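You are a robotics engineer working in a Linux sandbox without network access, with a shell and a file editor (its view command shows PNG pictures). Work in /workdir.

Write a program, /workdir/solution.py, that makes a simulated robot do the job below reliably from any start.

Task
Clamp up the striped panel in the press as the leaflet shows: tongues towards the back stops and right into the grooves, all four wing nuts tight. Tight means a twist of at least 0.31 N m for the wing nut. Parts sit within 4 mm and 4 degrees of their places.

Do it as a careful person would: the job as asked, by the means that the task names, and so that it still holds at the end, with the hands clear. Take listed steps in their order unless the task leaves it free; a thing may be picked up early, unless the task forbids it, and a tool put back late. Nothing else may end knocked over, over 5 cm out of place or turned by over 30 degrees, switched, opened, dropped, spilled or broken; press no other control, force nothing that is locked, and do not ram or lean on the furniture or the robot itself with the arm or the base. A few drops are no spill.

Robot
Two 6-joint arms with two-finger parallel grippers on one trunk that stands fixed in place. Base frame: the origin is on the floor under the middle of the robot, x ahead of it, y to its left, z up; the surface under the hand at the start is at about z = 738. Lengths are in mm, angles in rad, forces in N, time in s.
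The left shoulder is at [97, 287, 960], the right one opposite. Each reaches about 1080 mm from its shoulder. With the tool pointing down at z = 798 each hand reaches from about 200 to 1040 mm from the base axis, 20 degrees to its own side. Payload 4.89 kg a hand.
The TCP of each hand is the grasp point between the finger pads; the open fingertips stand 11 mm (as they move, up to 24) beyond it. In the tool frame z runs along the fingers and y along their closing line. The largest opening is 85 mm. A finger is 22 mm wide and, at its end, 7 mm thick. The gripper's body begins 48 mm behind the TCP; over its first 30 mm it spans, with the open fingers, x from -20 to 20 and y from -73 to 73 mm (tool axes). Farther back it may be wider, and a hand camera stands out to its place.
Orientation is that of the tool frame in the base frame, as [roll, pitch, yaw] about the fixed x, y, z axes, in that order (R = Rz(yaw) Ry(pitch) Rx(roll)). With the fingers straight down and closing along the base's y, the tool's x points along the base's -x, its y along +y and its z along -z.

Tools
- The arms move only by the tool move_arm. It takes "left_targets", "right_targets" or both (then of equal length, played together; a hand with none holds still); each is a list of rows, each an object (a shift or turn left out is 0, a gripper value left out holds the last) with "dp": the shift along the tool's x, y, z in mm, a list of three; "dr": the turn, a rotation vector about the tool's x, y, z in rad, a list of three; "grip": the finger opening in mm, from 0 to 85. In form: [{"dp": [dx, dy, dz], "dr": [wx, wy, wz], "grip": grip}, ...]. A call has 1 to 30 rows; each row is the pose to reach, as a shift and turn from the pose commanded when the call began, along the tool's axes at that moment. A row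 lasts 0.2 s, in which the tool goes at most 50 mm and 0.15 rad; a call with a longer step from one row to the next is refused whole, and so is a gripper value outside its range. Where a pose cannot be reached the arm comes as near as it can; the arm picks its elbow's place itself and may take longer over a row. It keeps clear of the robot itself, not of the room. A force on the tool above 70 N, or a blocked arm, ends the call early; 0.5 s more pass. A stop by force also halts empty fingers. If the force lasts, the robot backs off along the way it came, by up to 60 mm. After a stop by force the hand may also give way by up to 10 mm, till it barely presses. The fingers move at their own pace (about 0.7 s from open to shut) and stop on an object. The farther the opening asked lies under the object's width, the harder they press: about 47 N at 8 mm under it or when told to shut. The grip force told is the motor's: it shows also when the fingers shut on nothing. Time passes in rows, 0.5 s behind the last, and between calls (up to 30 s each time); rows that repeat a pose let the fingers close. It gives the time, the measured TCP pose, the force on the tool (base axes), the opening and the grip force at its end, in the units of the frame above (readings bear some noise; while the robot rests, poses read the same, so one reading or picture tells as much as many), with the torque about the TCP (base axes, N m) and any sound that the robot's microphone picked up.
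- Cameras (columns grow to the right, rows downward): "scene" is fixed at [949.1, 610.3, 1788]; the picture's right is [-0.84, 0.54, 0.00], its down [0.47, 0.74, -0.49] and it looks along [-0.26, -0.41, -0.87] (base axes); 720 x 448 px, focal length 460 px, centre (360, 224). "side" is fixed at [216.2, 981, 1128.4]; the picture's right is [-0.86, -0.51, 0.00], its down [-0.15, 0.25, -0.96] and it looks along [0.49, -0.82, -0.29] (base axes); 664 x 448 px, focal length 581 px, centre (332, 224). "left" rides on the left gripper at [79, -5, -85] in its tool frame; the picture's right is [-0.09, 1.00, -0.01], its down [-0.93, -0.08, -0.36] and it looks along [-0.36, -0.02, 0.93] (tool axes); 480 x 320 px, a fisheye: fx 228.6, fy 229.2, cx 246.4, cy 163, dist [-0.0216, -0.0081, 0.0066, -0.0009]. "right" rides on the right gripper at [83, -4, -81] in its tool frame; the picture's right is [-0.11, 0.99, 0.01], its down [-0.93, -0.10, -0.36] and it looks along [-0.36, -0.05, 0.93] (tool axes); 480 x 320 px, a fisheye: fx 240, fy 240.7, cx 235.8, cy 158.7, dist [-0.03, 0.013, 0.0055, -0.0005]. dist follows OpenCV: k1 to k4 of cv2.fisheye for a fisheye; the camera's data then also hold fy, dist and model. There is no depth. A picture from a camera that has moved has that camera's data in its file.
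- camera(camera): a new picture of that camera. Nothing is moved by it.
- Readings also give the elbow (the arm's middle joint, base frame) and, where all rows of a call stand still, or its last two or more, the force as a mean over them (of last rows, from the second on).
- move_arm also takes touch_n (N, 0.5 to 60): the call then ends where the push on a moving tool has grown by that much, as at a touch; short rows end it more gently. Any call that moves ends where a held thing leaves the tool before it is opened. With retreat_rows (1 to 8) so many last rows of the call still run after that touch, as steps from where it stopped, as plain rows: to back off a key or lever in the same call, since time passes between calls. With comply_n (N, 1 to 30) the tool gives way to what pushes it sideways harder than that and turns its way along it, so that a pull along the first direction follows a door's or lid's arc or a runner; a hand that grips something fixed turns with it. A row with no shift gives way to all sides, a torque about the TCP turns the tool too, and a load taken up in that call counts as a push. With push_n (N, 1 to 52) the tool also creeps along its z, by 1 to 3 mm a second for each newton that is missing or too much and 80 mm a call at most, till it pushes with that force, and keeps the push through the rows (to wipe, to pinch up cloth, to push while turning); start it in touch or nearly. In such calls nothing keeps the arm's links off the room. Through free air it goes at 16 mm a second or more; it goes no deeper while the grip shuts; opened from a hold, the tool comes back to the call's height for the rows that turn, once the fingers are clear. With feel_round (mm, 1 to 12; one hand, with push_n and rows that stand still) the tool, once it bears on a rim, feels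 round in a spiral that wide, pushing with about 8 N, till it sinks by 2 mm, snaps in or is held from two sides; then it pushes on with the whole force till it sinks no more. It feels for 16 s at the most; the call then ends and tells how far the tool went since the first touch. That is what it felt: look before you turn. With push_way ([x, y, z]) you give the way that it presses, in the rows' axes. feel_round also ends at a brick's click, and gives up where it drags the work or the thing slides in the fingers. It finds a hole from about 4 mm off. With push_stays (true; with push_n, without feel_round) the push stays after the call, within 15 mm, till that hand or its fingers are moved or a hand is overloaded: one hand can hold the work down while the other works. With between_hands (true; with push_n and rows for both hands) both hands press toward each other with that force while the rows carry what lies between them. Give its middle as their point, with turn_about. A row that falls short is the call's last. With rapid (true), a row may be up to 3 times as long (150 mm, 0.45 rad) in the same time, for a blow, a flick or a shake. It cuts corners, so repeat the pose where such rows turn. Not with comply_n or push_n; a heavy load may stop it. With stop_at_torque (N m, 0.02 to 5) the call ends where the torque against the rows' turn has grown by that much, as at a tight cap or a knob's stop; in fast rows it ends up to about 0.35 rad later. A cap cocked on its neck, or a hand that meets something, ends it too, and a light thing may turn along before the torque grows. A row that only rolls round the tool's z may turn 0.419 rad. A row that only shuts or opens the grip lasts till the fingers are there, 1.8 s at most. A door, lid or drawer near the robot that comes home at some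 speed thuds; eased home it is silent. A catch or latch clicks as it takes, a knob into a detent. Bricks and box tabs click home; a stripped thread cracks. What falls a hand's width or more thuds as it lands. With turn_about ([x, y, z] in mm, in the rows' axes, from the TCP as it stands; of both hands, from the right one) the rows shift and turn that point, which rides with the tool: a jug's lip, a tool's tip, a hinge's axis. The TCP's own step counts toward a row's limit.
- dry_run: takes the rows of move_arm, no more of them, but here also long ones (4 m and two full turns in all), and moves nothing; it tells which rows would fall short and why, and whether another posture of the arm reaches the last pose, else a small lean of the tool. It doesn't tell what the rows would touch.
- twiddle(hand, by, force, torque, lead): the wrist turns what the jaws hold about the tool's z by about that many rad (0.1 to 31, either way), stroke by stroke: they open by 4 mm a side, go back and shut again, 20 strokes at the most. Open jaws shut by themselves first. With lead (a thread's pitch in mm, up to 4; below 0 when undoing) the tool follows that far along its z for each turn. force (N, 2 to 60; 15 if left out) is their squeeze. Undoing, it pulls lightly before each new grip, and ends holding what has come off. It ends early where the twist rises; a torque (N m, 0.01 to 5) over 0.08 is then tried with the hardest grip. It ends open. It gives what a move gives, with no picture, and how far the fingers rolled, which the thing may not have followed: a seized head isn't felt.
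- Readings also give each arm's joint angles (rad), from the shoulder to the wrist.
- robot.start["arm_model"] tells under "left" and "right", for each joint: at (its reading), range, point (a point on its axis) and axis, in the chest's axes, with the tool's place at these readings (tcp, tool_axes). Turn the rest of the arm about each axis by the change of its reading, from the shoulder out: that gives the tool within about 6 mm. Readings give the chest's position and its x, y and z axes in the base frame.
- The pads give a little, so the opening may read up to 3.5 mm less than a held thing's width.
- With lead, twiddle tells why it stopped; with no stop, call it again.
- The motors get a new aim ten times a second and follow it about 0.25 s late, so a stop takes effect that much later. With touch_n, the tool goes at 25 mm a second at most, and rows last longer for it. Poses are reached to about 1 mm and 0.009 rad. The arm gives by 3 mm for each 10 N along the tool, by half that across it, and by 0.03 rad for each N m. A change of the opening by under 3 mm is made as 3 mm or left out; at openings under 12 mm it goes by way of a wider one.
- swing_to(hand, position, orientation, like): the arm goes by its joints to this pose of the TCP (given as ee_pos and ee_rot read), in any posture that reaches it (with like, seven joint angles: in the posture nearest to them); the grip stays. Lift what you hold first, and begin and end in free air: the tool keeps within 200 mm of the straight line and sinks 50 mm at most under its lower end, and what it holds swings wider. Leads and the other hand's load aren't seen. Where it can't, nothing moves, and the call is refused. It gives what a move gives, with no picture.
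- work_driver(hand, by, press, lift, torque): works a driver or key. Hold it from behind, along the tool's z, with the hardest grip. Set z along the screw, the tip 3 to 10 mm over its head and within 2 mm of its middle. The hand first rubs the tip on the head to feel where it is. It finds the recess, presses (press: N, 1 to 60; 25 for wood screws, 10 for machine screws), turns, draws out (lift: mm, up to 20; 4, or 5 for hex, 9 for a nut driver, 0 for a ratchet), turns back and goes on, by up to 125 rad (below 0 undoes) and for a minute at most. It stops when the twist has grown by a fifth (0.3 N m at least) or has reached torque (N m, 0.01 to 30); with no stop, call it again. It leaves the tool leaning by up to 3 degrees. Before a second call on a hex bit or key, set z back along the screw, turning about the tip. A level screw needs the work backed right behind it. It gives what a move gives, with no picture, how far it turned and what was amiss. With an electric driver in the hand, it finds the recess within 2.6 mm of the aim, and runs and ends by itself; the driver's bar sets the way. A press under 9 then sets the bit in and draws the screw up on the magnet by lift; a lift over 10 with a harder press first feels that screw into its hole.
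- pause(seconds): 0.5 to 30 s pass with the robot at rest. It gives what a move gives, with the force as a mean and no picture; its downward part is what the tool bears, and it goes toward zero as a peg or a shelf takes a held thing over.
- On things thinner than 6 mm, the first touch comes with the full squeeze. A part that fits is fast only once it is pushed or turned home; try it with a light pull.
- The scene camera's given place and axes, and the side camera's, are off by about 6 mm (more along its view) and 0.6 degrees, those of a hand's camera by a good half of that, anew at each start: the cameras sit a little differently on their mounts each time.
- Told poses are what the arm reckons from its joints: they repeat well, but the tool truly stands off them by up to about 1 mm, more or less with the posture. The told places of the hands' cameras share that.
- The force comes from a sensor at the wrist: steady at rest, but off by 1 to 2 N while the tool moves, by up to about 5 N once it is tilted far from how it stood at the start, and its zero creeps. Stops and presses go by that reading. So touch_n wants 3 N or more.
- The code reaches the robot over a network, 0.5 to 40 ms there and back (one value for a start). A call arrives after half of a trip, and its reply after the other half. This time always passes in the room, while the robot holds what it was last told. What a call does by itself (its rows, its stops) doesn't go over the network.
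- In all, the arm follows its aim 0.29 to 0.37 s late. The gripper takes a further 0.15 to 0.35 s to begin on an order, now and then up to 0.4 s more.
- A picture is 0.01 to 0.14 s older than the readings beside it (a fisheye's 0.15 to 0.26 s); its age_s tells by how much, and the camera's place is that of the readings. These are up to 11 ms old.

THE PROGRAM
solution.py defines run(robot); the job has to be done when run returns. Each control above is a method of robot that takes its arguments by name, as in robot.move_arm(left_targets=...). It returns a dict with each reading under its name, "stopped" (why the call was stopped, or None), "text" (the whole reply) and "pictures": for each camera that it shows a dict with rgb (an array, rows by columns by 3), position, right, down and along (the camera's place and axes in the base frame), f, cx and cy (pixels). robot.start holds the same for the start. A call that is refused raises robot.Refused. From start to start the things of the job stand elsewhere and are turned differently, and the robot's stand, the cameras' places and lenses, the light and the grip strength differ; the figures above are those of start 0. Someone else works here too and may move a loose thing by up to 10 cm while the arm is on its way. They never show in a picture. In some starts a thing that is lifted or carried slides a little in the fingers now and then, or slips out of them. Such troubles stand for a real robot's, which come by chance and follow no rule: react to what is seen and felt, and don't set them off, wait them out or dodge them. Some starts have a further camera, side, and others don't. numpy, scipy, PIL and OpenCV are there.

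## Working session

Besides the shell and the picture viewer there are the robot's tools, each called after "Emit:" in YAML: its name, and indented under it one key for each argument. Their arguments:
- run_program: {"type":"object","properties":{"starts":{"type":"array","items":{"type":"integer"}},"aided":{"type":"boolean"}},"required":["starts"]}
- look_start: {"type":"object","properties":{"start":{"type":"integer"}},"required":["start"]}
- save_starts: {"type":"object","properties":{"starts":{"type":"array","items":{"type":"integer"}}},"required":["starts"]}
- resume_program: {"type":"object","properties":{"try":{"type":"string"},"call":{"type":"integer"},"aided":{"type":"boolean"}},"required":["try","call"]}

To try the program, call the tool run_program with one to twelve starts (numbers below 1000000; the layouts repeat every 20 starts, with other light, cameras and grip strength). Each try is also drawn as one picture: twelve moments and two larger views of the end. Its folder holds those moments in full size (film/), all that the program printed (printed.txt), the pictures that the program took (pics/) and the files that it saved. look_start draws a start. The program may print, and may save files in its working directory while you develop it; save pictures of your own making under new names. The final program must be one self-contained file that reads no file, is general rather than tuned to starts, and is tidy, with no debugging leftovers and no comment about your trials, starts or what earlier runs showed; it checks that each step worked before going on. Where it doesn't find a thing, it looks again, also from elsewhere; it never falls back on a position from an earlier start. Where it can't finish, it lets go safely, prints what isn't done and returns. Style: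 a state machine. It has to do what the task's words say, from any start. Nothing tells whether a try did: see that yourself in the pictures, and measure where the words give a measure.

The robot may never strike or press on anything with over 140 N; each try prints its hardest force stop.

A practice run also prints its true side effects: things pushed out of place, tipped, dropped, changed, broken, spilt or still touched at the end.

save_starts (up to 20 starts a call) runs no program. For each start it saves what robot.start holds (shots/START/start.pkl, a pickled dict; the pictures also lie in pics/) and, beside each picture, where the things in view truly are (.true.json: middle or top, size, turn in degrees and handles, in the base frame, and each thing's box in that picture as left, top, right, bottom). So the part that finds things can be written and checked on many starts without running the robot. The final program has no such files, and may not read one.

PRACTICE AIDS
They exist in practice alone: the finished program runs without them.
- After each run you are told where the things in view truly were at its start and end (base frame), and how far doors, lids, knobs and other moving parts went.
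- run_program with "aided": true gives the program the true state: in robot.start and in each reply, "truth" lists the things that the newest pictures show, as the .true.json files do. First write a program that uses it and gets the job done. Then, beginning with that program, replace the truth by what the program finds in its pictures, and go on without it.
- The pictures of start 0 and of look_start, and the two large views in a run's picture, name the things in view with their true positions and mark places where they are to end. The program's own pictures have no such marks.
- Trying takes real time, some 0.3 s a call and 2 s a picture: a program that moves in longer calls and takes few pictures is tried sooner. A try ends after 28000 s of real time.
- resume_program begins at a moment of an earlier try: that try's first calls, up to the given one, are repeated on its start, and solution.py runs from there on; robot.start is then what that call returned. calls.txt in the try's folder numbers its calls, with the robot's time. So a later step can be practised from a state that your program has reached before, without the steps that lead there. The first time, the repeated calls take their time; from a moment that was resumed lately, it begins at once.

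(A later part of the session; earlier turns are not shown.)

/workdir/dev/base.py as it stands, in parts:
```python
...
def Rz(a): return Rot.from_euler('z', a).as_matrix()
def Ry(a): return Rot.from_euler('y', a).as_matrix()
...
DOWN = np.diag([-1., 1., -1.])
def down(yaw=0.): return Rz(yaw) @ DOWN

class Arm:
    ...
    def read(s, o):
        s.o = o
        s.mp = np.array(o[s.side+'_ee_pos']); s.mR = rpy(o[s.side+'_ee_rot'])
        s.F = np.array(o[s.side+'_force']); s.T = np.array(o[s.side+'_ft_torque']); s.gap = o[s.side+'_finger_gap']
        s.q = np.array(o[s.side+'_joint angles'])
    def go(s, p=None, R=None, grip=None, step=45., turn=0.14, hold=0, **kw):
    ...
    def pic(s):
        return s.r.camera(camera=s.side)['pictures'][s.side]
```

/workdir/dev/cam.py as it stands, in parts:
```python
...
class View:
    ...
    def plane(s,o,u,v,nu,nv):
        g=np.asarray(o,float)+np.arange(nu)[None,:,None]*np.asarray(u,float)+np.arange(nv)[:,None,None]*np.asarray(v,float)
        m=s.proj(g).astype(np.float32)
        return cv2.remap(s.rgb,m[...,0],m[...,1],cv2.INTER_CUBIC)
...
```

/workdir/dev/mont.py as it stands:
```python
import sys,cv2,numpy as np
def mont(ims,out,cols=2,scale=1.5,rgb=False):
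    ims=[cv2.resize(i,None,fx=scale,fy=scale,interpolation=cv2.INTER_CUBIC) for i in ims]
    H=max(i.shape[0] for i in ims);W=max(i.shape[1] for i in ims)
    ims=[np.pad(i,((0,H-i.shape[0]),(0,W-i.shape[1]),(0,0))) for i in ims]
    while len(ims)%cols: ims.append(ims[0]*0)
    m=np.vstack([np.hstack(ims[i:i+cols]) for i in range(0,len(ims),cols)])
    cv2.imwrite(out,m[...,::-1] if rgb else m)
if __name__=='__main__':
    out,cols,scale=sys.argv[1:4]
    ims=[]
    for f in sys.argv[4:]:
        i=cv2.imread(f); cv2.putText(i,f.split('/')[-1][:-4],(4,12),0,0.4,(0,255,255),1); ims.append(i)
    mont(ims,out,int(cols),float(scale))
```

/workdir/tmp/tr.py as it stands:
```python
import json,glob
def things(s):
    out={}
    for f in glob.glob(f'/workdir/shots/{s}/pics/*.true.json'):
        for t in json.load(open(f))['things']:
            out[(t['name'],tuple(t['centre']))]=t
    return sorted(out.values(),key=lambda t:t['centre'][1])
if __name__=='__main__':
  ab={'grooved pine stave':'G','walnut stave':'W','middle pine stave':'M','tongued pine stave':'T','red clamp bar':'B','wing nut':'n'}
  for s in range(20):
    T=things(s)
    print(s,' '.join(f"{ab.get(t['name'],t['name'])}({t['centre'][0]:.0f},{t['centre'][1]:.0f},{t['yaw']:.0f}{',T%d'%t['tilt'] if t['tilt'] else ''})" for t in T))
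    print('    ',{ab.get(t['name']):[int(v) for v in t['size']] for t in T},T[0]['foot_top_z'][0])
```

```bash
cd /workdir
cat dev/base.py dev/cam.py > solution.py; cat >> solution.py <<'E'

def green_centre(v):
    im=v.plane([400,-350,760],[0,2,0],[2,0,0],350,350).astype(np.float32)
    im=cv2.GaussianBlur(im,(0,0),1.5)
    r,g,b=im[...,0]+5,im[...,1]+5,im[...,2]+5
    k=np.log(g/r); m=((k>np.median(k)+0.13)&(g>b*0.95)).astype(np.uint8)
    m=cv2.morphologyEx(m,cv2.MORPH_OPEN,np.ones((5,5)))
    c=max(cv2.findContours(m,cv2.RETR_EXTERNAL,cv2.CHAIN_APPROX_NONE)[0],key=cv2.contourArea)
    (u,w),sz,a=cv2.minAreaRect(c); print(sz,a)
    return np.array([400+2*w,-350+2*u-13,0])
def run(robot):
    L, R = Arm(robot,'left'), Arm(robot,'right')
    P={}
    def shot(A,name):
        o=robot.pause(seconds=0.5); A.read(o); p=A.pic(); p['tcp']=A.mp; p['tR']=A.mR; p['cmd']=(A.p.copy(),A.R.copy()); P[name]=p; return View(p)
    for A,s in ((L,1),(R,-1)):
        A.go([600,s*430,1130],down(0)); shot(A,A.side+'s0')
        A.go([820,s*430,1130],down(0)); shot(A,A.side+'s1')
        A.go([500,s*480,1100],down(0))
    for A,s in ((R,-1),(L,1)):
        A.go([680,s*30,1130],down(0)); v=shot(A,A.side+'s2')
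        c=green_centre(v); print(c)
        for i,(x,y,z,a,t) in enumerate([(0,0,970,0,0),(0,0,930,1.57,0),(-60,-60,890,0.8,0.15),(-110,0,880,0,0.45),(-60,60,890,-0.8,0.15),(0,0,930,-1.57,0),(0,0,880,0,-0.2)]):
            A.go(c+[x,y,z],Rz(a)@Ry(-t)@DOWN); 
            if i==1: P[A.side+'early']=A.pic()
            shot(A,A.side+'p%d'%i)
        A.go(c+[0,0,1000],down(0))
        A.go([500,s*480,1100],down(0))
    pickle.dump(P,open('P.pkl','wb'))
E
```

```text
(no output)
```

Emit:
run_program:
  starts: [0,2,6]
  aided: true

```text
start 0: the program ran to its end; ended at 78 s after 68 calls; force stops 0; side effects: none; picture: runs/004_start0/film.png
truly, at the start (base frame, mm): grooved pine stave middle [692.0, 204.0, 748.0], turned 175.0 degrees; walnut stave middle [534.0, -286.0, 748.0], turned -4.0 degrees; middle pine stave middle [783.0, 538.0, 748.0], turned -24.0 degrees; walnut stave middle [732.0, 463.0, 748.0], turned 164.0 degrees; tongued pine stave middle [634.0, 355.0, 748.0], turned -11.0 degrees; red clamp bar middle [644.0, -177.0, 749.0], turned -7.0 degrees; red clamp bar middle [671.0, 272.0, 749.0], turned 179.0 degrees; wing nut middle [728.0, -245.0, 749.0], turned 10.0 degrees; wing nut middle [859.0, -242.0, 749.0], turned -13.0 degrees; wing nut middle [567.0, -435.0, 749.0], turned 44.0 degrees; wing nut middle [793.0, -541.0, 749.0], turned 90.0 degrees
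truly, at the end (base frame, mm): grooved pine stave middle [692.0, 204.0, 748.0], turned 175.0 degrees; walnut stave middle [534.0, -286.0, 748.0], turned -4.0 degrees; middle pine stave middle [783.0, 538.0, 748.0], turned -24.0 degrees; walnut stave middle [732.0, 463.0, 748.0], turned 164.0 degrees; tongued pine stave middle [634.0, 355.0, 748.0], turned -11.0 degrees; red clamp bar middle [644.0, -177.0, 749.0], turned -7.0 degrees; red clamp bar middle [671.0, 272.0, 749.0], turned 179.0 degrees; wing nut middle [728.0, -245.0, 749.0], turned 10.0 degrees; wing nut middle [859.0, -242.0, 749.0], turned -13.0 degrees; wing nut middle [567.0, -435.0, 749.0], turned 44.0 degrees; wing nut middle [793.0, -541.0, 749.0], turned 90.0 degrees
(130.0, 135.0) 90.0
[692.   4.   0.]
(130.0827178955078, 131.5150146484375) 89.22578430175781
[688.74145508   9.13171387   0.        ]

start 2: the program ran to its end; ended at 79 s after 68 calls; force stops 0; side effects: none; picture: runs/004_start2/film.png
truly, at the start (base frame, mm): grooved pine stave middle [812.0, -209.0, 752.0], turned 9.0 degrees; walnut stave middle [711.0, 487.0, 752.0], turned 164.0 degrees; middle pine stave middle [733.0, 344.0, 752.0], turned -2.0 degrees; walnut stave middle [776.0, 596.0, 752.0], turned 5.0 degrees; tongued pine stave middle [773.0, -90.0, 752.0], turned 179.0 degrees; red clamp bar middle [746.0, 289.0, 753.0], turned -2.0 degrees; red clamp bar middle [635.0, 405.0, 753.0], turned 1.0 degrees; wing nut middle [679.0, -300.0, 754.0], turned -66.0 degrees; wing nut middle [757.0, -268.0, 754.0], turned -23.0 degrees; wing nut middle [627.0, -234.0, 754.0], turned -18.0 degrees; wing nut middle [796.0, -358.0, 754.0], turned -176.0 degrees
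truly, at the end (base frame, mm): grooved pine stave middle [812.0, -209.0, 752.0], turned 9.0 degrees; walnut stave middle [711.0, 487.0, 752.0], turned 164.0 degrees; middle pine stave middle [733.0, 344.0, 752.0], turned -2.0 degrees; walnut stave middle [776.0, 596.0, 752.0], turned 5.0 degrees; tongued pine stave middle [773.0, -90.0, 752.0], turned 179.0 degrees; red clamp bar middle [746.0, 289.0, 753.0], turned -2.0 degrees; red clamp bar middle [635.0, 405.0, 753.0], turned 1.0 degrees; wing nut middle [679.0, -300.0, 754.0], turned -66.0 degrees; wing nut middle [757.0, -268.0, 754.0], turned -23.0 degrees; wing nut middle [627.0, -234.0, 754.0], turned -18.0 degrees; wing nut middle [796.0, -358.0, 754.0], turned -176.0 degrees
(150.4967803955078, 141.57102966308594) 1.9749338626861572
[726.58074951  77.84204102   0.        ]
(146.96824645996094, 140.28086853027344) 2.2025978565216064
[723.60708618  78.78436279   0.        ]

start 6: the program ran to its end; ended at 81 s after 68 calls; force stops 0; side effects: none; picture: runs/004_start6/film.png
truly, at the start (base frame, mm): grooved pine stave middle [647.0, 395.0, 749.0], turned 19.0 degrees; walnut stave middle [785.0, 128.0, 749.0], turned 8.0 degrees; middle pine stave middle [752.0, 288.0, 749.0], turned -169.0 degrees; walnut stave middle [689.0, 211.0, 749.0], turned -162.0 degrees; tongued pine stave middle [540.0, 467.0, 749.0], turned -154.0 degrees; red clamp bar middle [834.0, -238.0, 750.0], turned -163.0 degrees; red clamp bar middle [874.0, -290.0, 750.0], turned 20.0 degrees; wing nut middle [767.0, -399.0, 750.0], turned -130.0 degrees; wing nut middle [951.0, -321.0, 750.0], turned -169.0 degrees; wing nut middle [621.0, -538.0, 750.0], turned 124.0 degrees; wing nut middle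 [1052.0, -429.0, 750.0], turned -115.0 degrees
truly, at the end (base frame, mm): grooved pine stave middle [647.0, 395.0, 749.0], turned 19.0 degrees; walnut stave middle [785.0, 128.0, 749.0], turned 8.0 degrees; middle pine stave middle [752.0, 288.0, 749.0], turned -169.0 degrees; walnut stave middle [689.0, 211.0, 749.0], turned -162.0 degrees; tongued pine stave middle [540.0, 467.0, 749.0], turned -154.0 degrees; red clamp bar middle [834.0, -238.0, 750.0], turned -163.0 degrees; red clamp bar middle [874.0, -290.0, 750.0], turned 20.0 degrees; wing nut middle [767.0, -399.0, 750.0], turned -130.0 degrees; wing nut middle [951.0, -321.0, 750.0], turned -169.0 degrees; wing nut middle [621.0, -538.0, 750.0], turned 124.0 degrees; wing nut middle [1052.0, -429.0, 750.0], turned -115.0 degrees
(120.83325958251953, 123.46363830566406) 80.53767395019531
[765.59460449 -39.5675354    0.        ]
(122.9742660522461, 122.09933471679688) 80.40686798095703
[766.63244629 -39.99169922   0.        ]
```

```bash
cd /workdir; mkdir -p src; cat > src/10_vision.py <<'E'
# ---------------------------------------------------------------- geometry

def turn(vector):
    return Rotation.from_rotvec(np.asarray(vector, float)).as_matrix()


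def turn_z(angle):
    return turn([0.0, 0.0, angle])


def rotvec(matrix):
    return Rotation.from_matrix(matrix).as_rotvec()


def wrap(angle, period=2 * PI):
    return (angle + period / 2) % period - period / 2


def unit(vectors):
    return vectors / (np.linalg.norm(vectors, axis=-1, keepdims=True) + 1e-12)


class View:
    """One picture of a hand's fisheye camera, with a correction of the camera's told place."""

    def __init__(self, picture, mount, usable=None):
        self.rgb = picture["rgb"].astype(np.float32)
        self.told_place = np.array(picture["position"], float)
        left, _, right = np.linalg.svd(np.array([picture[k] for k in ("right", "down", "along")], float))
        self.told_axes = left @ right
        self.focal = np.array([picture["f"], picture["fy"]])
        self.centre = np.array([picture["cx"], picture["cy"]]) - 0.5
        self.dist = np.array(picture["dist"], float)
        rows, cols = np.indices(self.rgb.shape[:2])
        self.usable = np.hypot((cols - self.centre[0]) / self.focal[0], (rows - self.centre[1]) / self.focal[1]) < 0.98
        self.usable[:2] = self.usable[-2:] = self.usable[:, :2] = self.usable[:, -2:] = False
        self.set_mount(mount)

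    def set_mount(self, mount):
        self.place = self.told_place + mount[:3] @ self.told_axes
        self.axes = turn(mount[3:6]) @ self.told_axes

    def _stretch(self, angle):
        return np.polyval(np.r_[self.dist[::-1], 1.0], angle * angle)

    def project(self, points):
        local = (np.asarray(points, float) - self.place) @ self.axes.T
        radius = np.hypot(local[..., 0], local[..., 1]) + 1e-9
        angle = np.minimum(np.arctan2(radius, local[..., 2]), 1.6)
        return local[..., :2] * (angle * self._stretch(angle) / radius)[..., None] * self.focal + self.centre

    def sees(self, pixels):
        col = np.clip(np.rint(pixels[..., 0]).astype(int), 0, self.usable.shape[1] - 1)
        row = np.clip(np.rint(pixels[..., 1]).astype(int), 0, self.usable.shape[0] - 1)
        return self.usable[row, col]

    def colours(self, pixels):
        flat = pixels.reshape(pixels.shape[0], -1, 2).astype(np.float32)
        found = cv2.remap(self.rgb, flat, None, cv2.INTER_LINEAR, borderMode=cv2.BORDER_REPLICATE)
        return found.reshape(pixels.shape[:-1] + (3,))

    def hide(self, corners):
        """Marks the picture of the convex body with these corners as unusable."""
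        blend = np.linspace(0, 1, 6)[:, None, None, None]
        pixels = self.project((corners[:, None] * blend + corners[None] * (1 - blend)).reshape(-1, 3))
        mask = self.usable.astype(np.uint8)
        cv2.fillConvexPoly(mask, cv2.convexHull(np.rint(pixels).astype(np.int32)), 0)
        self.usable = mask > 0


class Shape:
    """Boxes, upright posts and level rings at nominal size, which give the edges that a camera can see."""

    def __init__(self, boxes=(), posts=(), rings=(), lines=None, spacing=5.0):
        self.boxes = np.array(boxes, float).reshape(-1, 2, 3)
        self.posts = list(posts)
        self.spacing = spacing
        if lines is None:
            lines = [line for box in self.boxes for line in self.box_edges(box)]
        pieces = [self._line(*line) for line in lines] + [self._ring(*ring) for ring in rings]
        self.points, self.tangents = (np.concatenate(part) for part in zip(*pieces))
        cores = [((x - .7 * r, y - .7 * r, low), (x + .7 * r, y + .7 * r, high - .5)) for x, y, r, low, high in self.posts]
        self.solids = np.concatenate([self.boxes, np.array(cores, float).reshape(-1, 2, 3)])

    @staticmethod
    def box_edges(box):
        corners = list(itertools.product(*np.transpose(box)))
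        return [(corners[i], corners[i | bit]) for i in range(8) for bit in (1, 2, 4) if not i & bit]

    def _line(self, start, end):
        start, end = np.array(start, float), np.array(end, float)
        length = np.linalg.norm(end - start)
        count = int(max(length / self.spacing, min(length / 2.5, 12))) if length > 6 else 0
        share = np.linspace(2.0, length - 2.0, count)[:, None] / max(length, 1.0)
        return start + (end - start) * share, np.tile(unit(end - start), (count, 1))

    @staticmethod
    def _ring(x, y, z, radius):
        angle = np.linspace(0, 2 * PI, 20, endpoint=False)
        out = np.c_[np.cos(angle), np.sin(angle), 0 * angle]
        return [x, y, z] + radius * out, np.cross(UP, out)

    def outline(self, eye):
        """Edge points and their directions, with the posts' flanks as seen from the eye."""
        pieces = [(self.points, self.tangents)]
        for x, y, radius, low, high in self.posts:
            towards = eye[:2] - [x, y]
            if np.linalg.norm(towards) > 2 * radius:
                for sign in (-1, 1):
                    angle = np.arctan2(towards[1], towards[0]) + sign * np.arccos(radius / np.linalg.norm(towards))
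                    flank = [x + radius * np.cos(angle), y + radius * np.sin(angle)]
                    pieces.append(self._line(flank + [low], flank + [high]))
        return (np.concatenate(part) for part in zip(*pieces))

    def blocks(self, points, eye):
        """Tells for each point whether the shape stands between it and the eye."""
        way = (eye - points)[:, None, None, :]
        reach = (self.solids + np.array([[0.05], [-0.05]]) - points[:, None, None, :]) / np.where(abs(way) < 1e-9, 1e-9, way)
        enter, leave = reach.min(2).max(2), reach.max(2).min(2)
        return ((np.maximum(enter, 0) < np.minimum(leave, 1))).any(1)


class Body:
    """A shape at a place, turned and scaled."""

    def __init__(self, shape, place, axes, scale):
        self.shape, self.place, self.axes, self.scale = shape, np.array(place, float), axes, scale

    @property
    def yaw(self):
        return float(np.arctan2(self.axes[1, 0], self.axes[0, 0]))

    def world(self, points):
        return self.place + self.scale * np.asarray(points, float) @ self.axes.T

    def local(self, points):
        return (np.asarray(points, float) - self.place) @ self.axes / self.scale

    def moved(self, change):
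        """The body shifted and turned along its own axes, and scaled, by the seven numbers given."""
        return Body(self.shape, self.place + self.axes @ change[:3], self.axes @ turn(change[3:6]), self.scale + change[6])


# ---------------------------------------------------------------- fitting shapes to the edges in pictures

class EdgeMatch:
    """Pairs the edge points of a body that a view should show with the picture's edges near them."""

    STEP = 0.5

    def __init__(self, view, body, reach, others=()):
        self.view = view
        eye = body.local(view.place)
        points, tangents = body.shape.outline(eye)
        pixels = view.project(body.world(points))
        along = view.project(body.world(points + tangents)) - pixels
        keep = view.sees(pixels) & ~body.shape.blocks(points, eye) & (np.linalg.norm(along, axis=1) > 0.15)
        for other in others:
            keep &= ~other.shape.blocks(other.local(body.world(points)), other.local(view.place))
        points, pixels, along = points[keep], pixels[keep], along[keep]
        stride = np.linalg.norm(along, axis=1) * body.shape.spacing
        along = unit(along)
        normals = along[:, ::-1] * [1, -1]
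        room = self._room(pixels, along, normals, stride)
        keep = room > 3.0
        self.points, self.normals = points[keep], normals[keep]
        self.offsets, self.weights = np.zeros((2, int(keep.sum())))
        if keep.any():
            self._search(pixels[keep], along[keep], np.minimum(reach, np.maximum(room[keep] / 2, reach - 2.0)), reach)
        self.targets = pixels[keep] + self.normals * self.offsets[:, None]

    @staticmethod
    def _room(pixels, along, normals, stride):
        """How far each point lies from the next edge that runs beside it; edges close together blur into one."""
        apart = pixels[None] - pixels[:, None]
        across = abs(np.einsum("ijk,ik->ij", apart, normals))
        ahead = abs(np.einsum("ijk,ik->ij", apart, along))
        beside = (abs(along @ along.T) > 0.97) & (ahead < 0.6 * stride[:, None]) & (across > 0.35)
        return np.where(beside, across, 99.0).min(1, initial=99.0)

    def _search(self, pixels, along, limit, reach):
        steps = np.arange(-reach - 2, reach + 2.01, self.STEP)
        grid = (pixels[:, None, None] + self.normals[:, None, None] * steps[None, :, None, None]
                + along[:, None, None] * np.linspace(-1.5, 1.5, 4)[None, None, :, None])
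        profile = np.sqrt(self.view.colours(grid).mean(2) + 10.0)
        slope = np.linalg.norm(ndimage.gaussian_filter1d(profile, 1.4, axis=1, order=1), axis=2) / self.STEP
        before, here, after = slope[:, :-2], slope[:, 1:-1], slope[:, 2:]
        steps = steps[1:-1]
        peak = (here > before) & (here >= after) & (abs(steps) <= limit[:, None]) & self.view.sees(grid[:, 1:-1, 1])
        merit = np.where(peak, here * np.exp(-0.5 * (steps / (0.8 * reach)) ** 2), 0.0)
        pick = np.arange(len(pixels)), merit.argmax(1)
        curve = np.minimum(before[pick] - 2 * here[pick] + after[pick], -1e-9)
        self.offsets = steps[pick[1]] + self.STEP * np.clip(0.5 * (before[pick] - after[pick]) / curve, -1, 1)
        self.weights = np.where(merit[pick] > 0, np.clip((here[pick] - 0.12) / 0.3, 0.0, 1.0), 0.0)

    def errors(self, body):
        return ((self.view.project(body.world(self.points)) - self.targets) * self.normals).sum(1)


def refine(errors, weights, start, spread, softness):
    """A few robust Gauss-Newton steps; spread tells how far each number may stray from zero (0: held)."""
    values, free = start.copy(), np.flatnonzero(spread)
    for _ in range(3):
        base = errors(values)
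        slopes = np.stack([(errors(values + 1e-4 * spread[i] * np.eye(len(values))[i]) - base) * 1e4 for i in free], 1)
        trust = weights / (1 + (base / softness) ** 2) ** 2
        normal = slopes.T @ (slopes * trust[:, None]) + np.eye(len(free))
        values[free] -= spread[free] * np.linalg.solve(normal, slopes.T @ (base * trust) + values[free] / spread[free])
    return values


def fit(body, views, spread, reaches=(8, 5, 3, 2), others=(), mount=None):
    """Fits a body to the views; gives it with the share of its edges that the pictures bear out.

    With a mount, that correction of the camera's place is fitted too, and changed in place.
    """
    values = np.r_[np.zeros(7), np.zeros(6) if mount is None else mount]
    spread = np.r_[spread, np.zeros(6) if mount is None else MOUNT_SPREAD]

    def errors(trial):
        if mount is not None:
            mount[:] = trial[7:]
            for view in views:
                view.set_mount(mount)
        moved = body.moved(trial)
        return np.concatenate([match.errors(moved) for match in matches])

    support = 0.0
    for reach in reaches:
        matches = [EdgeMatch(view, body.moved(values), reach, others) for view in views]
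        weights = np.concatenate([match.weights for match in matches])
        if np.count_nonzero(weights) < 10:
            return body, 0.0
        values = refine(errors, weights, values, spread, reach / 2)
        support = float(np.mean((weights > 0.1) & (abs(errors(values)) < 1.0)))
    return body.moved(values), support
E
cat > src/00_head.py <<'E'
import itertools

import cv2
import numpy as np
from scipy import ndimage
from scipy.spatial.transform import Rotation

PI = np.pi
UP = np.array([0.0, 0.0, 1.0])
MOUNT_SPREAD = np.array([4.0, 4.0, 5.0, 0.01, 0.01, 0.01])


E
cat > dev/dbg.py <<'E'
import cv2,numpy as np
def draw(S,view,bodies,scale=2,reach=2,crop=None):
    im=cv2.resize(view.rgb.astype(np.uint8),None,fx=scale,fy=scale,interpolation=cv2.INTER_CUBIC)
    m=cv2.resize(view.usable.astype(np.uint8),None,fx=scale,fy=scale,interpolation=cv2.INTER_NEAREST)
    cv2.drawContours(im,cv2.findContours(m,cv2.RETR_LIST,cv2.CHAIN_APPROX_NONE)[0],-1,(0,0,255),1)
    for b in bodies:
        M=S.EdgeMatch(view,b,reach,[o for o in bodies if o is not b])
        px=view.project(b.world(M.points))
        for p,w,o in zip(px,M.weights,M.offsets):
            q=tuple(int(round(v)) for v in (p+.5)*scale-.5)
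            cv2.circle(im,q,1,(0,255,255) if w>.1 and abs(o)<.5 else (255,255,0) if w>.1 and abs(o)<1 else (255,0,255),-1)
    return im
E
cat > tmp/t2.py <<'E'
import pickle,sys,numpy as np,types
sys.path.insert(0,'dev')
from mont import mont
from dbg import draw
S=types.ModuleType('S'); exec(open('src/00_head.py').read()+open('src/10_vision.py').read(),S.__dict__)
np.set_printoptions(precision=3,suppress=True,linewidth=200)
D=dict(px0=-129,px1=131,py0=-118,py1=138,pt=4,rx0=-127,rx1=127,ry=79,rw=14,rt=34,sx0=87,sx1=97,st=48,fx0=-65,fx1=84,fy0=130,fy1=138,ft=50,ux=112,ur=4,ut=84,lx0=-121,lx1=-102,ly=45)
def shape(D):
    g=types.SimpleNamespace(**D)
    boxes=[((g.px0,g.py0,0),(g.px1,g.py1,g.pt)),((g.fx0,g.fy0,g.pt),(g.fx1,g.fy1,g.ft))]
    for s in (-1,1):
        boxes+=[((g.rx0,s*g.ry-g.rw,g.pt),(g.rx1,s*g.ry+g.rw,g.rt)),((g.sx0,s*g.ry-g.rw,g.rt),(g.sx1,s*g.ry+g.rw,g.st))]
    lines=[l for b in boxes for l in S.Shape.box_edges(b)]
    c=[(g.lx0,-g.ly,g.pt+.2),(g.lx0,g.ly,g.pt+.2),(g.lx1,g.ly,g.pt+.2),(g.lx1,-g.ly,g.pt+.2)]
    lines+=[(c[i],c[i-1]) for i in range(4)]
    st=[(a*g.ux,b*g.ry) for a in (-1,1) for b in (-1,1)]
    return S.Shape(boxes,[(x,y,g.ur,g.rt,g.ut) for x,y in st],[(x,y,g.ut,g.ur) for x,y in st],lines)
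if __name__=='__main__':
  out=[]
  for st,c,yaw,sc in [(0,[691,3,738],1,265/260),(2,[725,80,742],-2,279/260),(6,[766,-39,740],9.5,244/260)]:
    P=pickle.load(open(f'runs/004_start{st}/P.pkl','rb'))
    for h in ('left','right'):
        m=np.zeros(6); V=[S.View(P[h+'p%d'%i],m) for i in range(7)]
        for v in V: v.usable[215:]=False
        b=S.Body(shape(D),c,S.turn_z(np.radians(yaw)),sc)
        b,s=S.fit(b,V,[20,20,20,0,0,.1,.05],(10,8,6,5,4,3,2,2),mount=m)
        print(st,h,b.place,np.degrees(b.yaw),b.scale*260,s,m)
        out.append((b,V))
  b,V=out[0]
  mont([draw(S,V[i],[b],2) for i in (1,2,3,4)],'tmp/a.png',2,1,True)
E
time python3 tmp/t2.py
```

```text
0 left [691.881   3.725 737.432] 1.0003002103584222 267.69291526414065 0.7514634146341463 [-1.748  3.084 -0.537 -0.002 -0.002  0.001]
0 right [691.371   2.964 737.479] 0.9131963780558336 266.7672923768898 0.7120584652862363 [ 1.119 -0.311 -5.409  0.001 -0.006  0.002]
2 left [718.88   73.841 742.158] -1.8460876790870626 281.0367850891002 0.725383707201889 [ 0.402 -1.253 -2.215 -0.001 -0.003 -0.001]
2 right [719.813  73.248 742.838] -1.8764445498920592 281.8748329540242 0.7534307215582116 [-1.425  0.691 -6.616 -0.009 -0.006 -0.   ]
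6 left [768.887 -42.916 739.186] 9.08683223046456 244.07088507106306 0.7514732777890673 [-2.41  -0.759  4.909 -0.002 -0.001 -0.002]
6 right [769.527 -42.752 740.268] 9.200309903567879 244.458682613699 0.7305431460145779 [-2.562  0.607 -1.72  -0.003 -0.001 -0.003]
real	0m8.842s
user	0m16.537s
sys	0m0.605s
```

View /workdir/tmp/a.png

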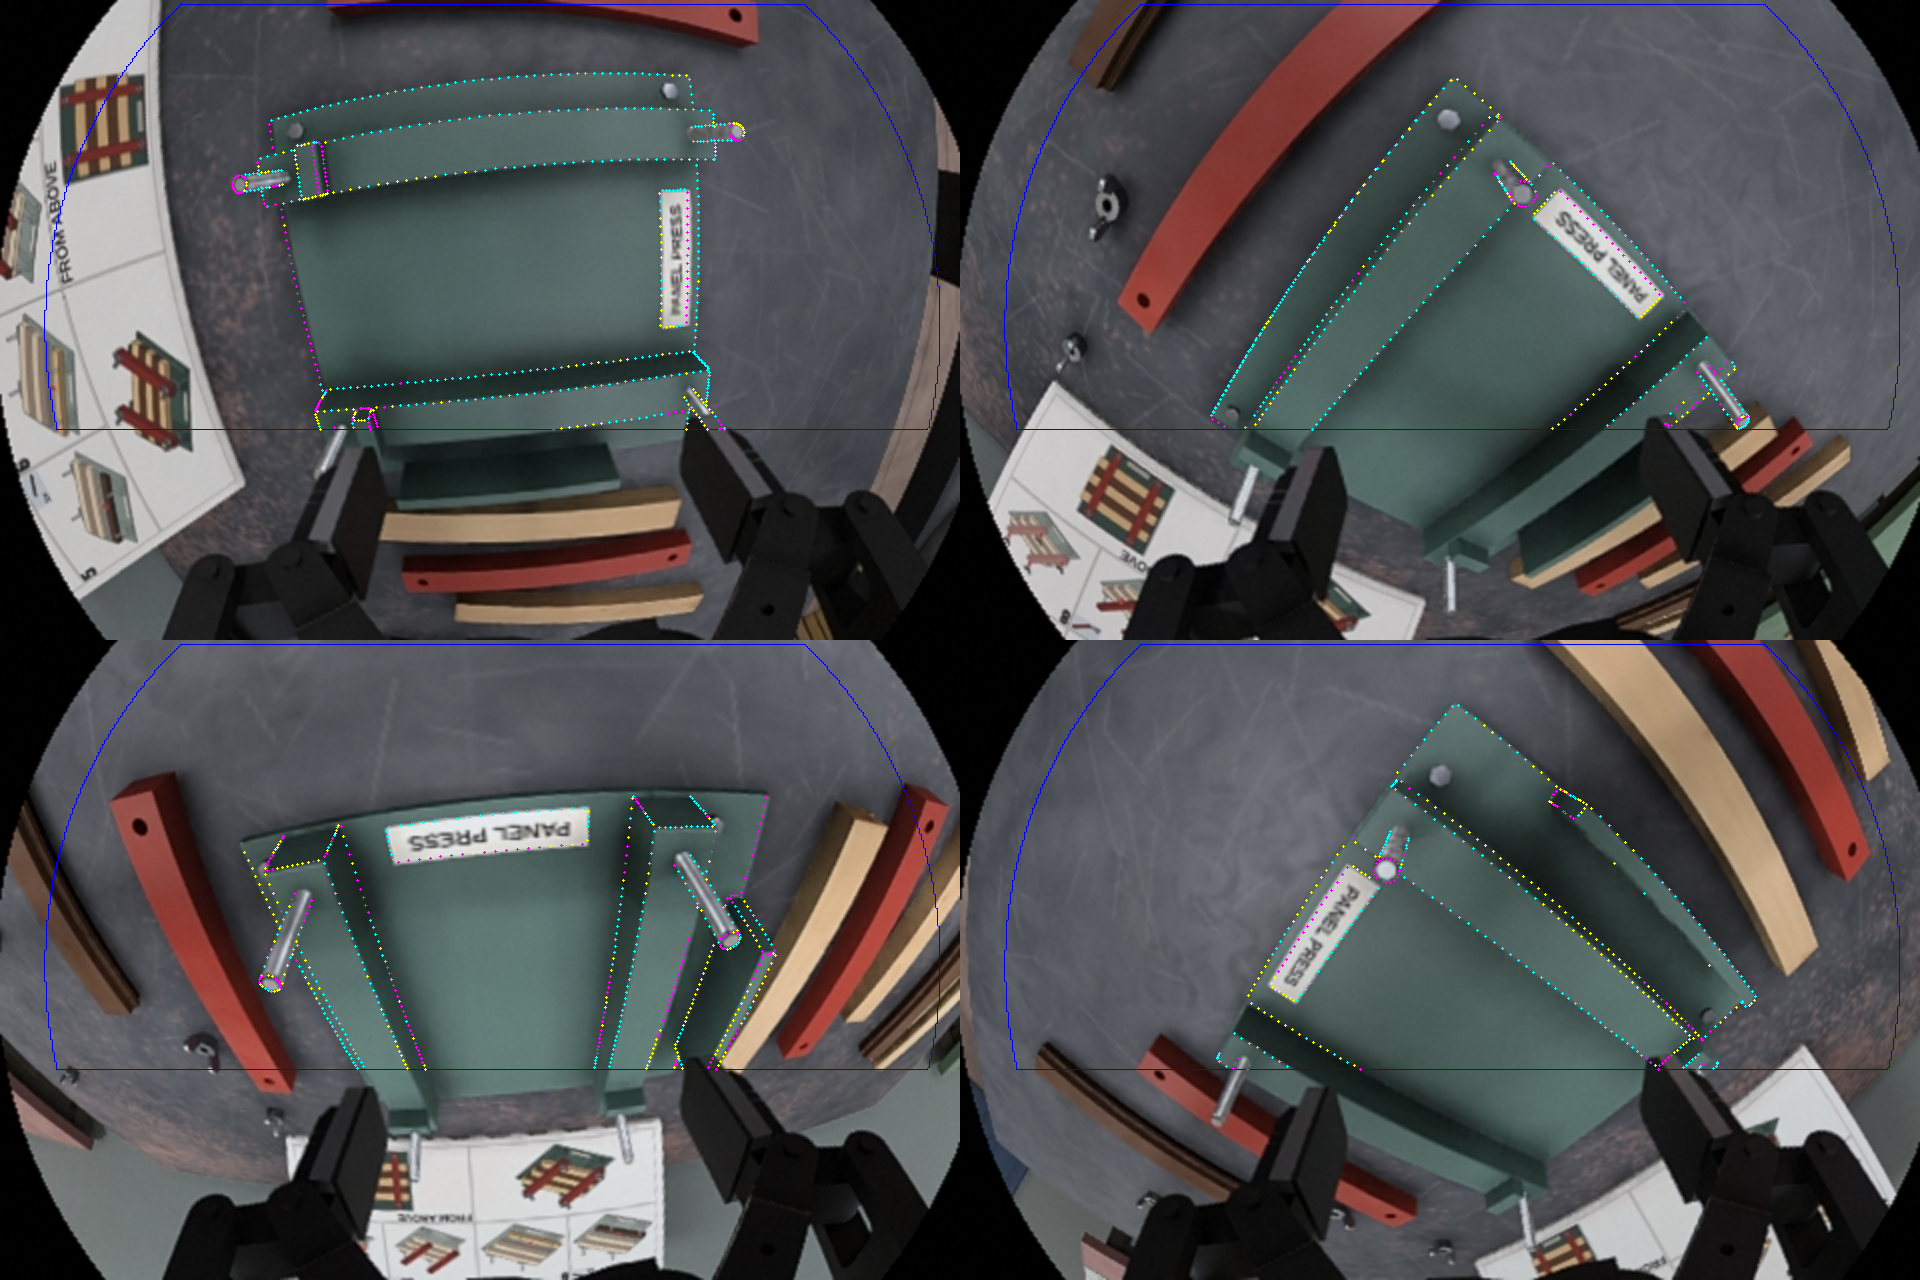

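```bash
cd /workdir; cat > tmp/t3.py <<'E'
import sys; sys.path.insert(0,'tmp')
from t2 import *
from scipy.spatial import cKDTree
import itertools
def fingers(v,tcp,R,gap,m=3):
    tip=11+13*(1-(gap/85)**2)
    for s in (-1,1):
        a=[(x,s*y,z) for x in (-11-m,11+m) for y,z in ((gap/2-m,tip+m),(gap/2+8+m,tip+m),(gap/2+16+m,tip-40),(gap/2-m,tip-40))]
        b=[(x,s*y,z) for x in (-20-m,20+m) for y,z in ((gap/2-m,tip-36),(gap/2+32,tip-40),(75,-90),(0,-90),(0,-72))]
        for c in (a,b): v.hide(tcp+np.array(c,float)@R.T)
sets=[]
if __name__=='__main__':
  for st,c,yaw,sc in [(0,[691,3,738],1,265/260),(2,[720,74,742],-2,279/260),(6,[769,-42,740],9.2,244/260)]:
    P=pickle.load(open(f'runs/004_start{st}/P.pkl','rb'))
    for h in ('left','right'):
        m=np.zeros(6); V=[S.View(P[h+'p%d'%i],m) for i in range(7)]
        if st==0:
          for i in range(7):
            p=P[h+'p%d'%i]; print((p['position']-p['tcp'])@p['tR'],(p['position']-p['cmd'][0])@p['cmd'][1],p['tcp']-p['cmd'][0],1e3*S.rotvec(p['tR']@p['cmd'][1].T),1e3*S.rotvec((V[i].told_axes@p['tR']).T@V[0].told_axes@P[h+'p0']['tR']))
        b=S.Body(shape(D),c,S.turn_z(np.radians(yaw)),sc)
        for i,v in enumerate(V): fingers(v,P[h+'p%d'%i]['tcp'],P[h+'p%d'%i]['tR'],85,5)
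        b,s=S.fit(b,V,[20,20,20,0,0,.1,.05],(8,5,3),mount=m)
        sets.append([b,V,m,sc,st,h,P])
  keys=list(D)
  for it in range(6):
    sh=shape(D); shs=[shape({**D,k:D[k]+1e-5}) for k in keys]
    N=len(keys)+13*len(sets); H=np.eye(N)*1e-2; g=np.zeros(N)
    for j,S_ in enumerate(sets):
        b,V,m,sc,st,h,P=S_
        b=S.Body(sh,b.place,b.axes,b.scale)
        for v in V:
            v.set_mount(m)
            M=S.EdgeMatch(v,b,3 if it<3 else 2); e=M.errors(b); eye=b.local(v.place)
            p0=next(sh.outline(eye)); idx=cKDTree(p0).query(M.points)[1]
            J=np.zeros((len(e),N)); pts=M.points
            for k,s2 in enumerate(shs):
                p2=next(s2.outline(eye))
                if len(p2)!=len(p0): continue
                M.points=p2[idx]; J[:,k]=(M.errors(b)-e)/1e-5
            M.points=pts; o=len(keys)+13*j
            for k in (0,1,2,5,6): J[:,o+k]=(M.errors(b.moved(np.eye(7)[k]*1e-5))-e)/1e-5
            for k in range(6): v.set_mount(m+np.eye(6)[k]*1e-5); J[:,o+7+k]=(M.errors(b)-e)/1e-5
            v.set_mount(m)
            w=M.weights/(1+(e/(2 if it<3 else 1))**2)**2
            H+=J.T@(J*w[:,None]); g+=J.T@(w*e)
        H[o+6,o+6]+=1e6; g[o+6]+=1e6*(b.scale-sc)
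        S_[0]=b
    d=-np.linalg.solve(H,g)
    for k,x in zip(keys,d): D[k]+=x+np.random.randn()*1e-3
    for j,S_ in enumerate(sets):
        o=len(keys)+13*j; S_[0]=S_[0].moved(d[o:o+7]); S_[2]+=d[o+7:o+13]
  print({k:round(float(v),1) for k,v in D.items()})
  for b,V,m,sc,st,h,P in sets:
    b=S.Body(shape(D),b.place,b.axes,b.scale)
    b,s=S.fit(b,V,[20,20,20,0,0,.1,.05],(3,2,2),mount=m)
    print(st,h,b.place,np.degrees(b.yaw),b.scale*260,s,m)
    if st==0:
      e=S.View(P[h+'early'],m); e.usable=V[1].usable
      for v in V+[e]:
        b2,s=S.fit(b,[v],[20,20,20,0,0,.1,0],(3,2,2)); print('    ',b2.place-b.place,round(np.degrees(b2.yaw-b.yaw),3),round(s,2))
  mont([draw(S,V[i],[b],2) for i in (1,3)],'tmp/a.png',2,1,True)
E
export OMP_NUM_THREADS=1; time python3 tmp/t3.py
```

```text
[ 79.708  -5.023 -85.003] [ 79.741  -5.332 -84.7  ] [-0.041 -0.132 -0.3  ] [0.593 0.    1.593] [-0. -0.  0.]
[ 79.974  -4.81  -85.118] [ 79.928  -5.022 -85.   ] [ 0.259  0.068 -0.1  ] [ 0.011  3.593 -4.407] [-1.42  -0.427 -0.406]
[ 79.707  -5.027 -84.946] [ 80.42   -5.011 -84.871] [-0.341 -0.432  0.   ] [ 1.154 -1.683 -0.469] [-2.086 -0.194  0.723]
[ 79.668  -4.944 -85.116] [ 79.299  -5.532 -85.838] [-0.041 -0.232  0.7  ] [-0.369  0.999  3.416] [-1.333  0.684  0.247]
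[ 79.471  -5.182 -85.117] [ 80.184  -5.851 -85.543] [-0.741  0.168  0.5  ] [-1.152 -1.684  2.469] [ 0.268 -0.517 -0.273]
[ 79.887  -4.995 -85.137] [ 79.872  -5.078 -85.5  ] [0.059 0.168 0.2  ] [1.999 0.597 2.408] [-0.184 -1.532  0.192]
[ 79.804  -5.032 -84.664] [ 79.886  -4.932 -85.33 ] [-0.041 -0.132  0.6  ] [-1.56   1.001 -1.275] [-0.134 -1.355  0.466]
[ 82.299  -2.186 -79.701] [ 82.5  -2.1 -80. ] [-0.2  0.1  0.3] [ 0.593 -0.    -0.407] [-0.  0. -0.]
[ 82.253  -2.695 -79.646] [ 81.898  -2.565 -79.9  ] [-0.3  0.2  0.1] [-1.995  3.596 -1.411] [-0.82  -1.203  0.029]
[ 82.019  -2.321 -79.766] [ 82.052  -2.035 -80.061] [-0.3 -0.   0.1] [-1.715  1.105 -0.468] [-1.302 -0.933  0.418]
[ 82.222  -2.42  -79.871] [ 81.384  -2.1   -80.737] [0.2 0.1 0.6] [-0.53   5.    -1.849] [-1.388  0.294  1.305]
[ 82.213  -2.263 -80.15 ] [ 82.829  -2.925 -79.167] [-0.4 -0.3 -0.5] [-3.206 -5.31   0.65 ] [0.12  0.271 0.242]
[ 82.243  -2.228 -79.761] [ 82.502  -2.534 -79.5  ] [-0.4  0.1 -0.1] [-2.002  1.591  0.406] [-1.003 -1.133  0.671]
[ 82.399  -2.171 -79.858] [ 82.165  -1.8   -79.664] [ 0.1  0.3 -0.3] [ 0.4    1.    -1.674] [-0.123 -1.113  0.35 ]
{'px0': -129.0, 'px1': 129.7, 'py0': -119.6, 'py1': 139.4, 'pt': 2.5, 'rx0': -126.7, 'rx1': 127.9, 'ry': 79.9, 'rw': 14.5, 'rt': 31.4, 'sx0': 85.8, 'sx1': 97.4, 'st': 47.1, 'fx0': -64.2, 'fx1': 85.0, 'fy0': 130.4, 'fy1': 139.0, 'ft': 45.9, 'ux': 112.4, 'ur': 3.2, 'ut': 82.0, 'lx0': -122.8, 'lx1': -102.1, 'ly': 45.3}
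0 left [691.136   3.873 740.552] 0.8674667047737309 265.31221699135 0.8957604045118631 [-0.318  2.817 -0.67  -0.001  0.004 -0.001]
     [ 0.02  -0.029 -0.214] 0.002 0.88
     [-0.006  0.051 -0.181] -0.048 0.95
     [-0.127 -0.111 -0.084] -0.042 0.91
     [0.002 0.273 0.174] 0.03 0.83
     [0.02  0.028 0.204] 0.043 0.91
     [-0.079  0.068  0.222] -0.012 0.94
     [ 0.047 -0.016 -0.174] 0.019 0.89
     [-0.015  0.161 -0.418] -0.021 0.96
0 right [690.724   3.165 740.927] 0.7369041867805348 264.85592143928324 0.8755301493638208 [ 2.341 -0.319 -6.117  0.002 -0.001 -0.001]
     [-0.183  0.033 -0.059] -0.008 0.84
     [ 0.168  0.056 -0.018] -0.055 0.93
     [-0.033 -0.017  0.072] -0.032 0.91
     [-0.037 -0.082  0.013] 0.007 0.8
     [0.008 0.031 0.019] 0.042 0.87
     [ 0.108 -0.068 -0.074] 0.005 0.94
     [-0.029  0.053 -0.033] 0.032 0.86
     [-0.685 -0.711 -0.301] 0.38 0.94
2 left [718.308  74.294 745.542] -2.1434433010549023 279.05680502631634 0.8751495811727164 [ 2.497 -0.727 -2.481 -0.002  0.004 -0.006]
2 right [719.249  73.566 746.096] -2.0439281254183843 279.5391936246415 0.900196463654224 [ 0.047  0.651 -6.883 -0.008 -0.    -0.002]
6 left [768.444 -43.01  741.942] 9.131977265204712 243.65694349445252 0.9122738001573564 [-1.982 -0.845  3.255 -0.001  0.001 -0.   ]
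6 right [769.125 -42.733 743.523] 9.39075234130477 243.5798972042384 0.8919794246523147 [-2.686  1.119 -3.063 -0.004 -0.002  0.001]
real	0m17.873s
user	0m16.915s
sys	0m0.971s
```

View /workdir/tmp/a.png

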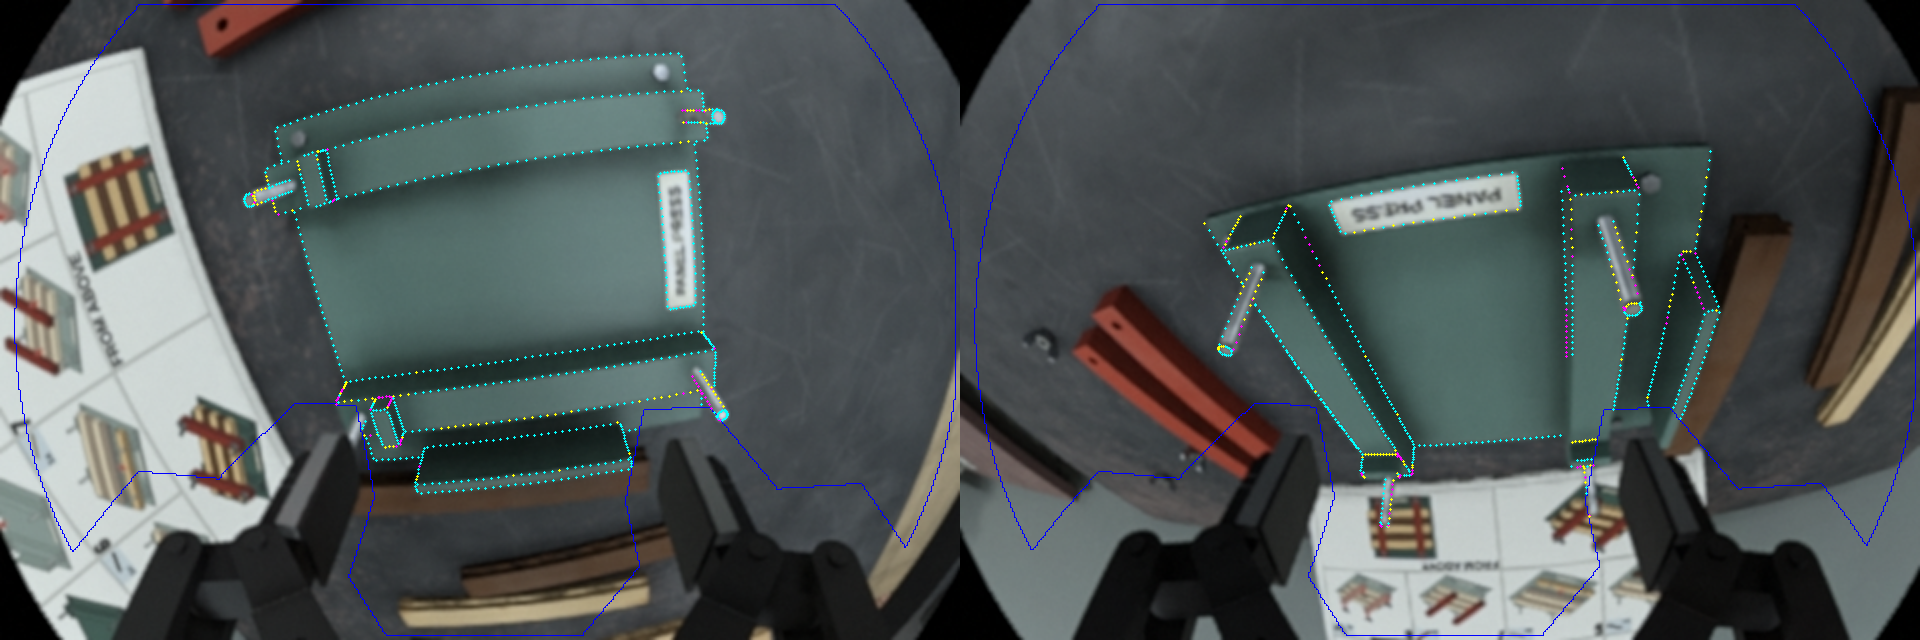

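```bash
cd /workdir; cat > tmp/t4.py <<'E'
import sys; sys.path.insert(0,'tmp')
from t3 import *
import cv2
ML=np.array([-0.318,2.817,-0.67,-0.001,0.004,-0.001]); MR=np.array([2.341,-0.319,-6.117,0.002,-0.001,-0.001])
P=pickle.load(open('runs/003_start0/P.pkl','rb'))
def rect(v,o,u,w,hu,hw,k=8):
    a=np.arange(-hu*k,hu*k+1)/k; b=np.arange(-hw*k,hw*k+1)/k
    g=np.array(o)+a[None,:,None]*np.array(u)+b[:,None,None]*np.array(w)
    m=v.project(g).astype(np.float32)
    im=cv2.remap(v.rgb,m,None,cv2.INTER_CUBIC); im=(np.clip(im/255,0,1)**0.7*255).astype(np.uint8)
    for i in range(0,len(a),5*k):
        for j in range(0,len(b),5*k): cv2.circle(im,(i,j),1,(0,255,255),-1)
    return im
ims=[]
for k,c,yaw in [('e1',[634,355,748.2],-11),('e2',[692,204,748.2],-5),('e3',[732,463,748.2],-16)]:
    R=S.turn_z(np.radians(yaw)); ims.append(rect(S.View(P[k],ML),np.array(c)-R[:,0]*132.5,-R[:,1],[0,0,-1],30,20))
v=S.View(P['n3'],MR); R=S.turn_z(np.radians(44)); ims.append(rect(v,[567,-435,748],R[:,0],[0,0,-1],30,20))
v=S.View(P['n1'],MR); R=S.turn_z(np.radians(10)); ims.append(rect(v,[728,-245,748],R[:,0],-R[:,1],30,20))
v=S.View(P['p4'],MR); R=S.turn_z(np.radians(-7)); ims.append(rect(v,np.array([644,-177,760.4])+R[:,0]*114.5,R[:,0],-R[:,1],30,20))
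mont(ims,'tmp/a.png',3,1,True)
E
python3 tmp/t4.py
```

```text
(no output)
```

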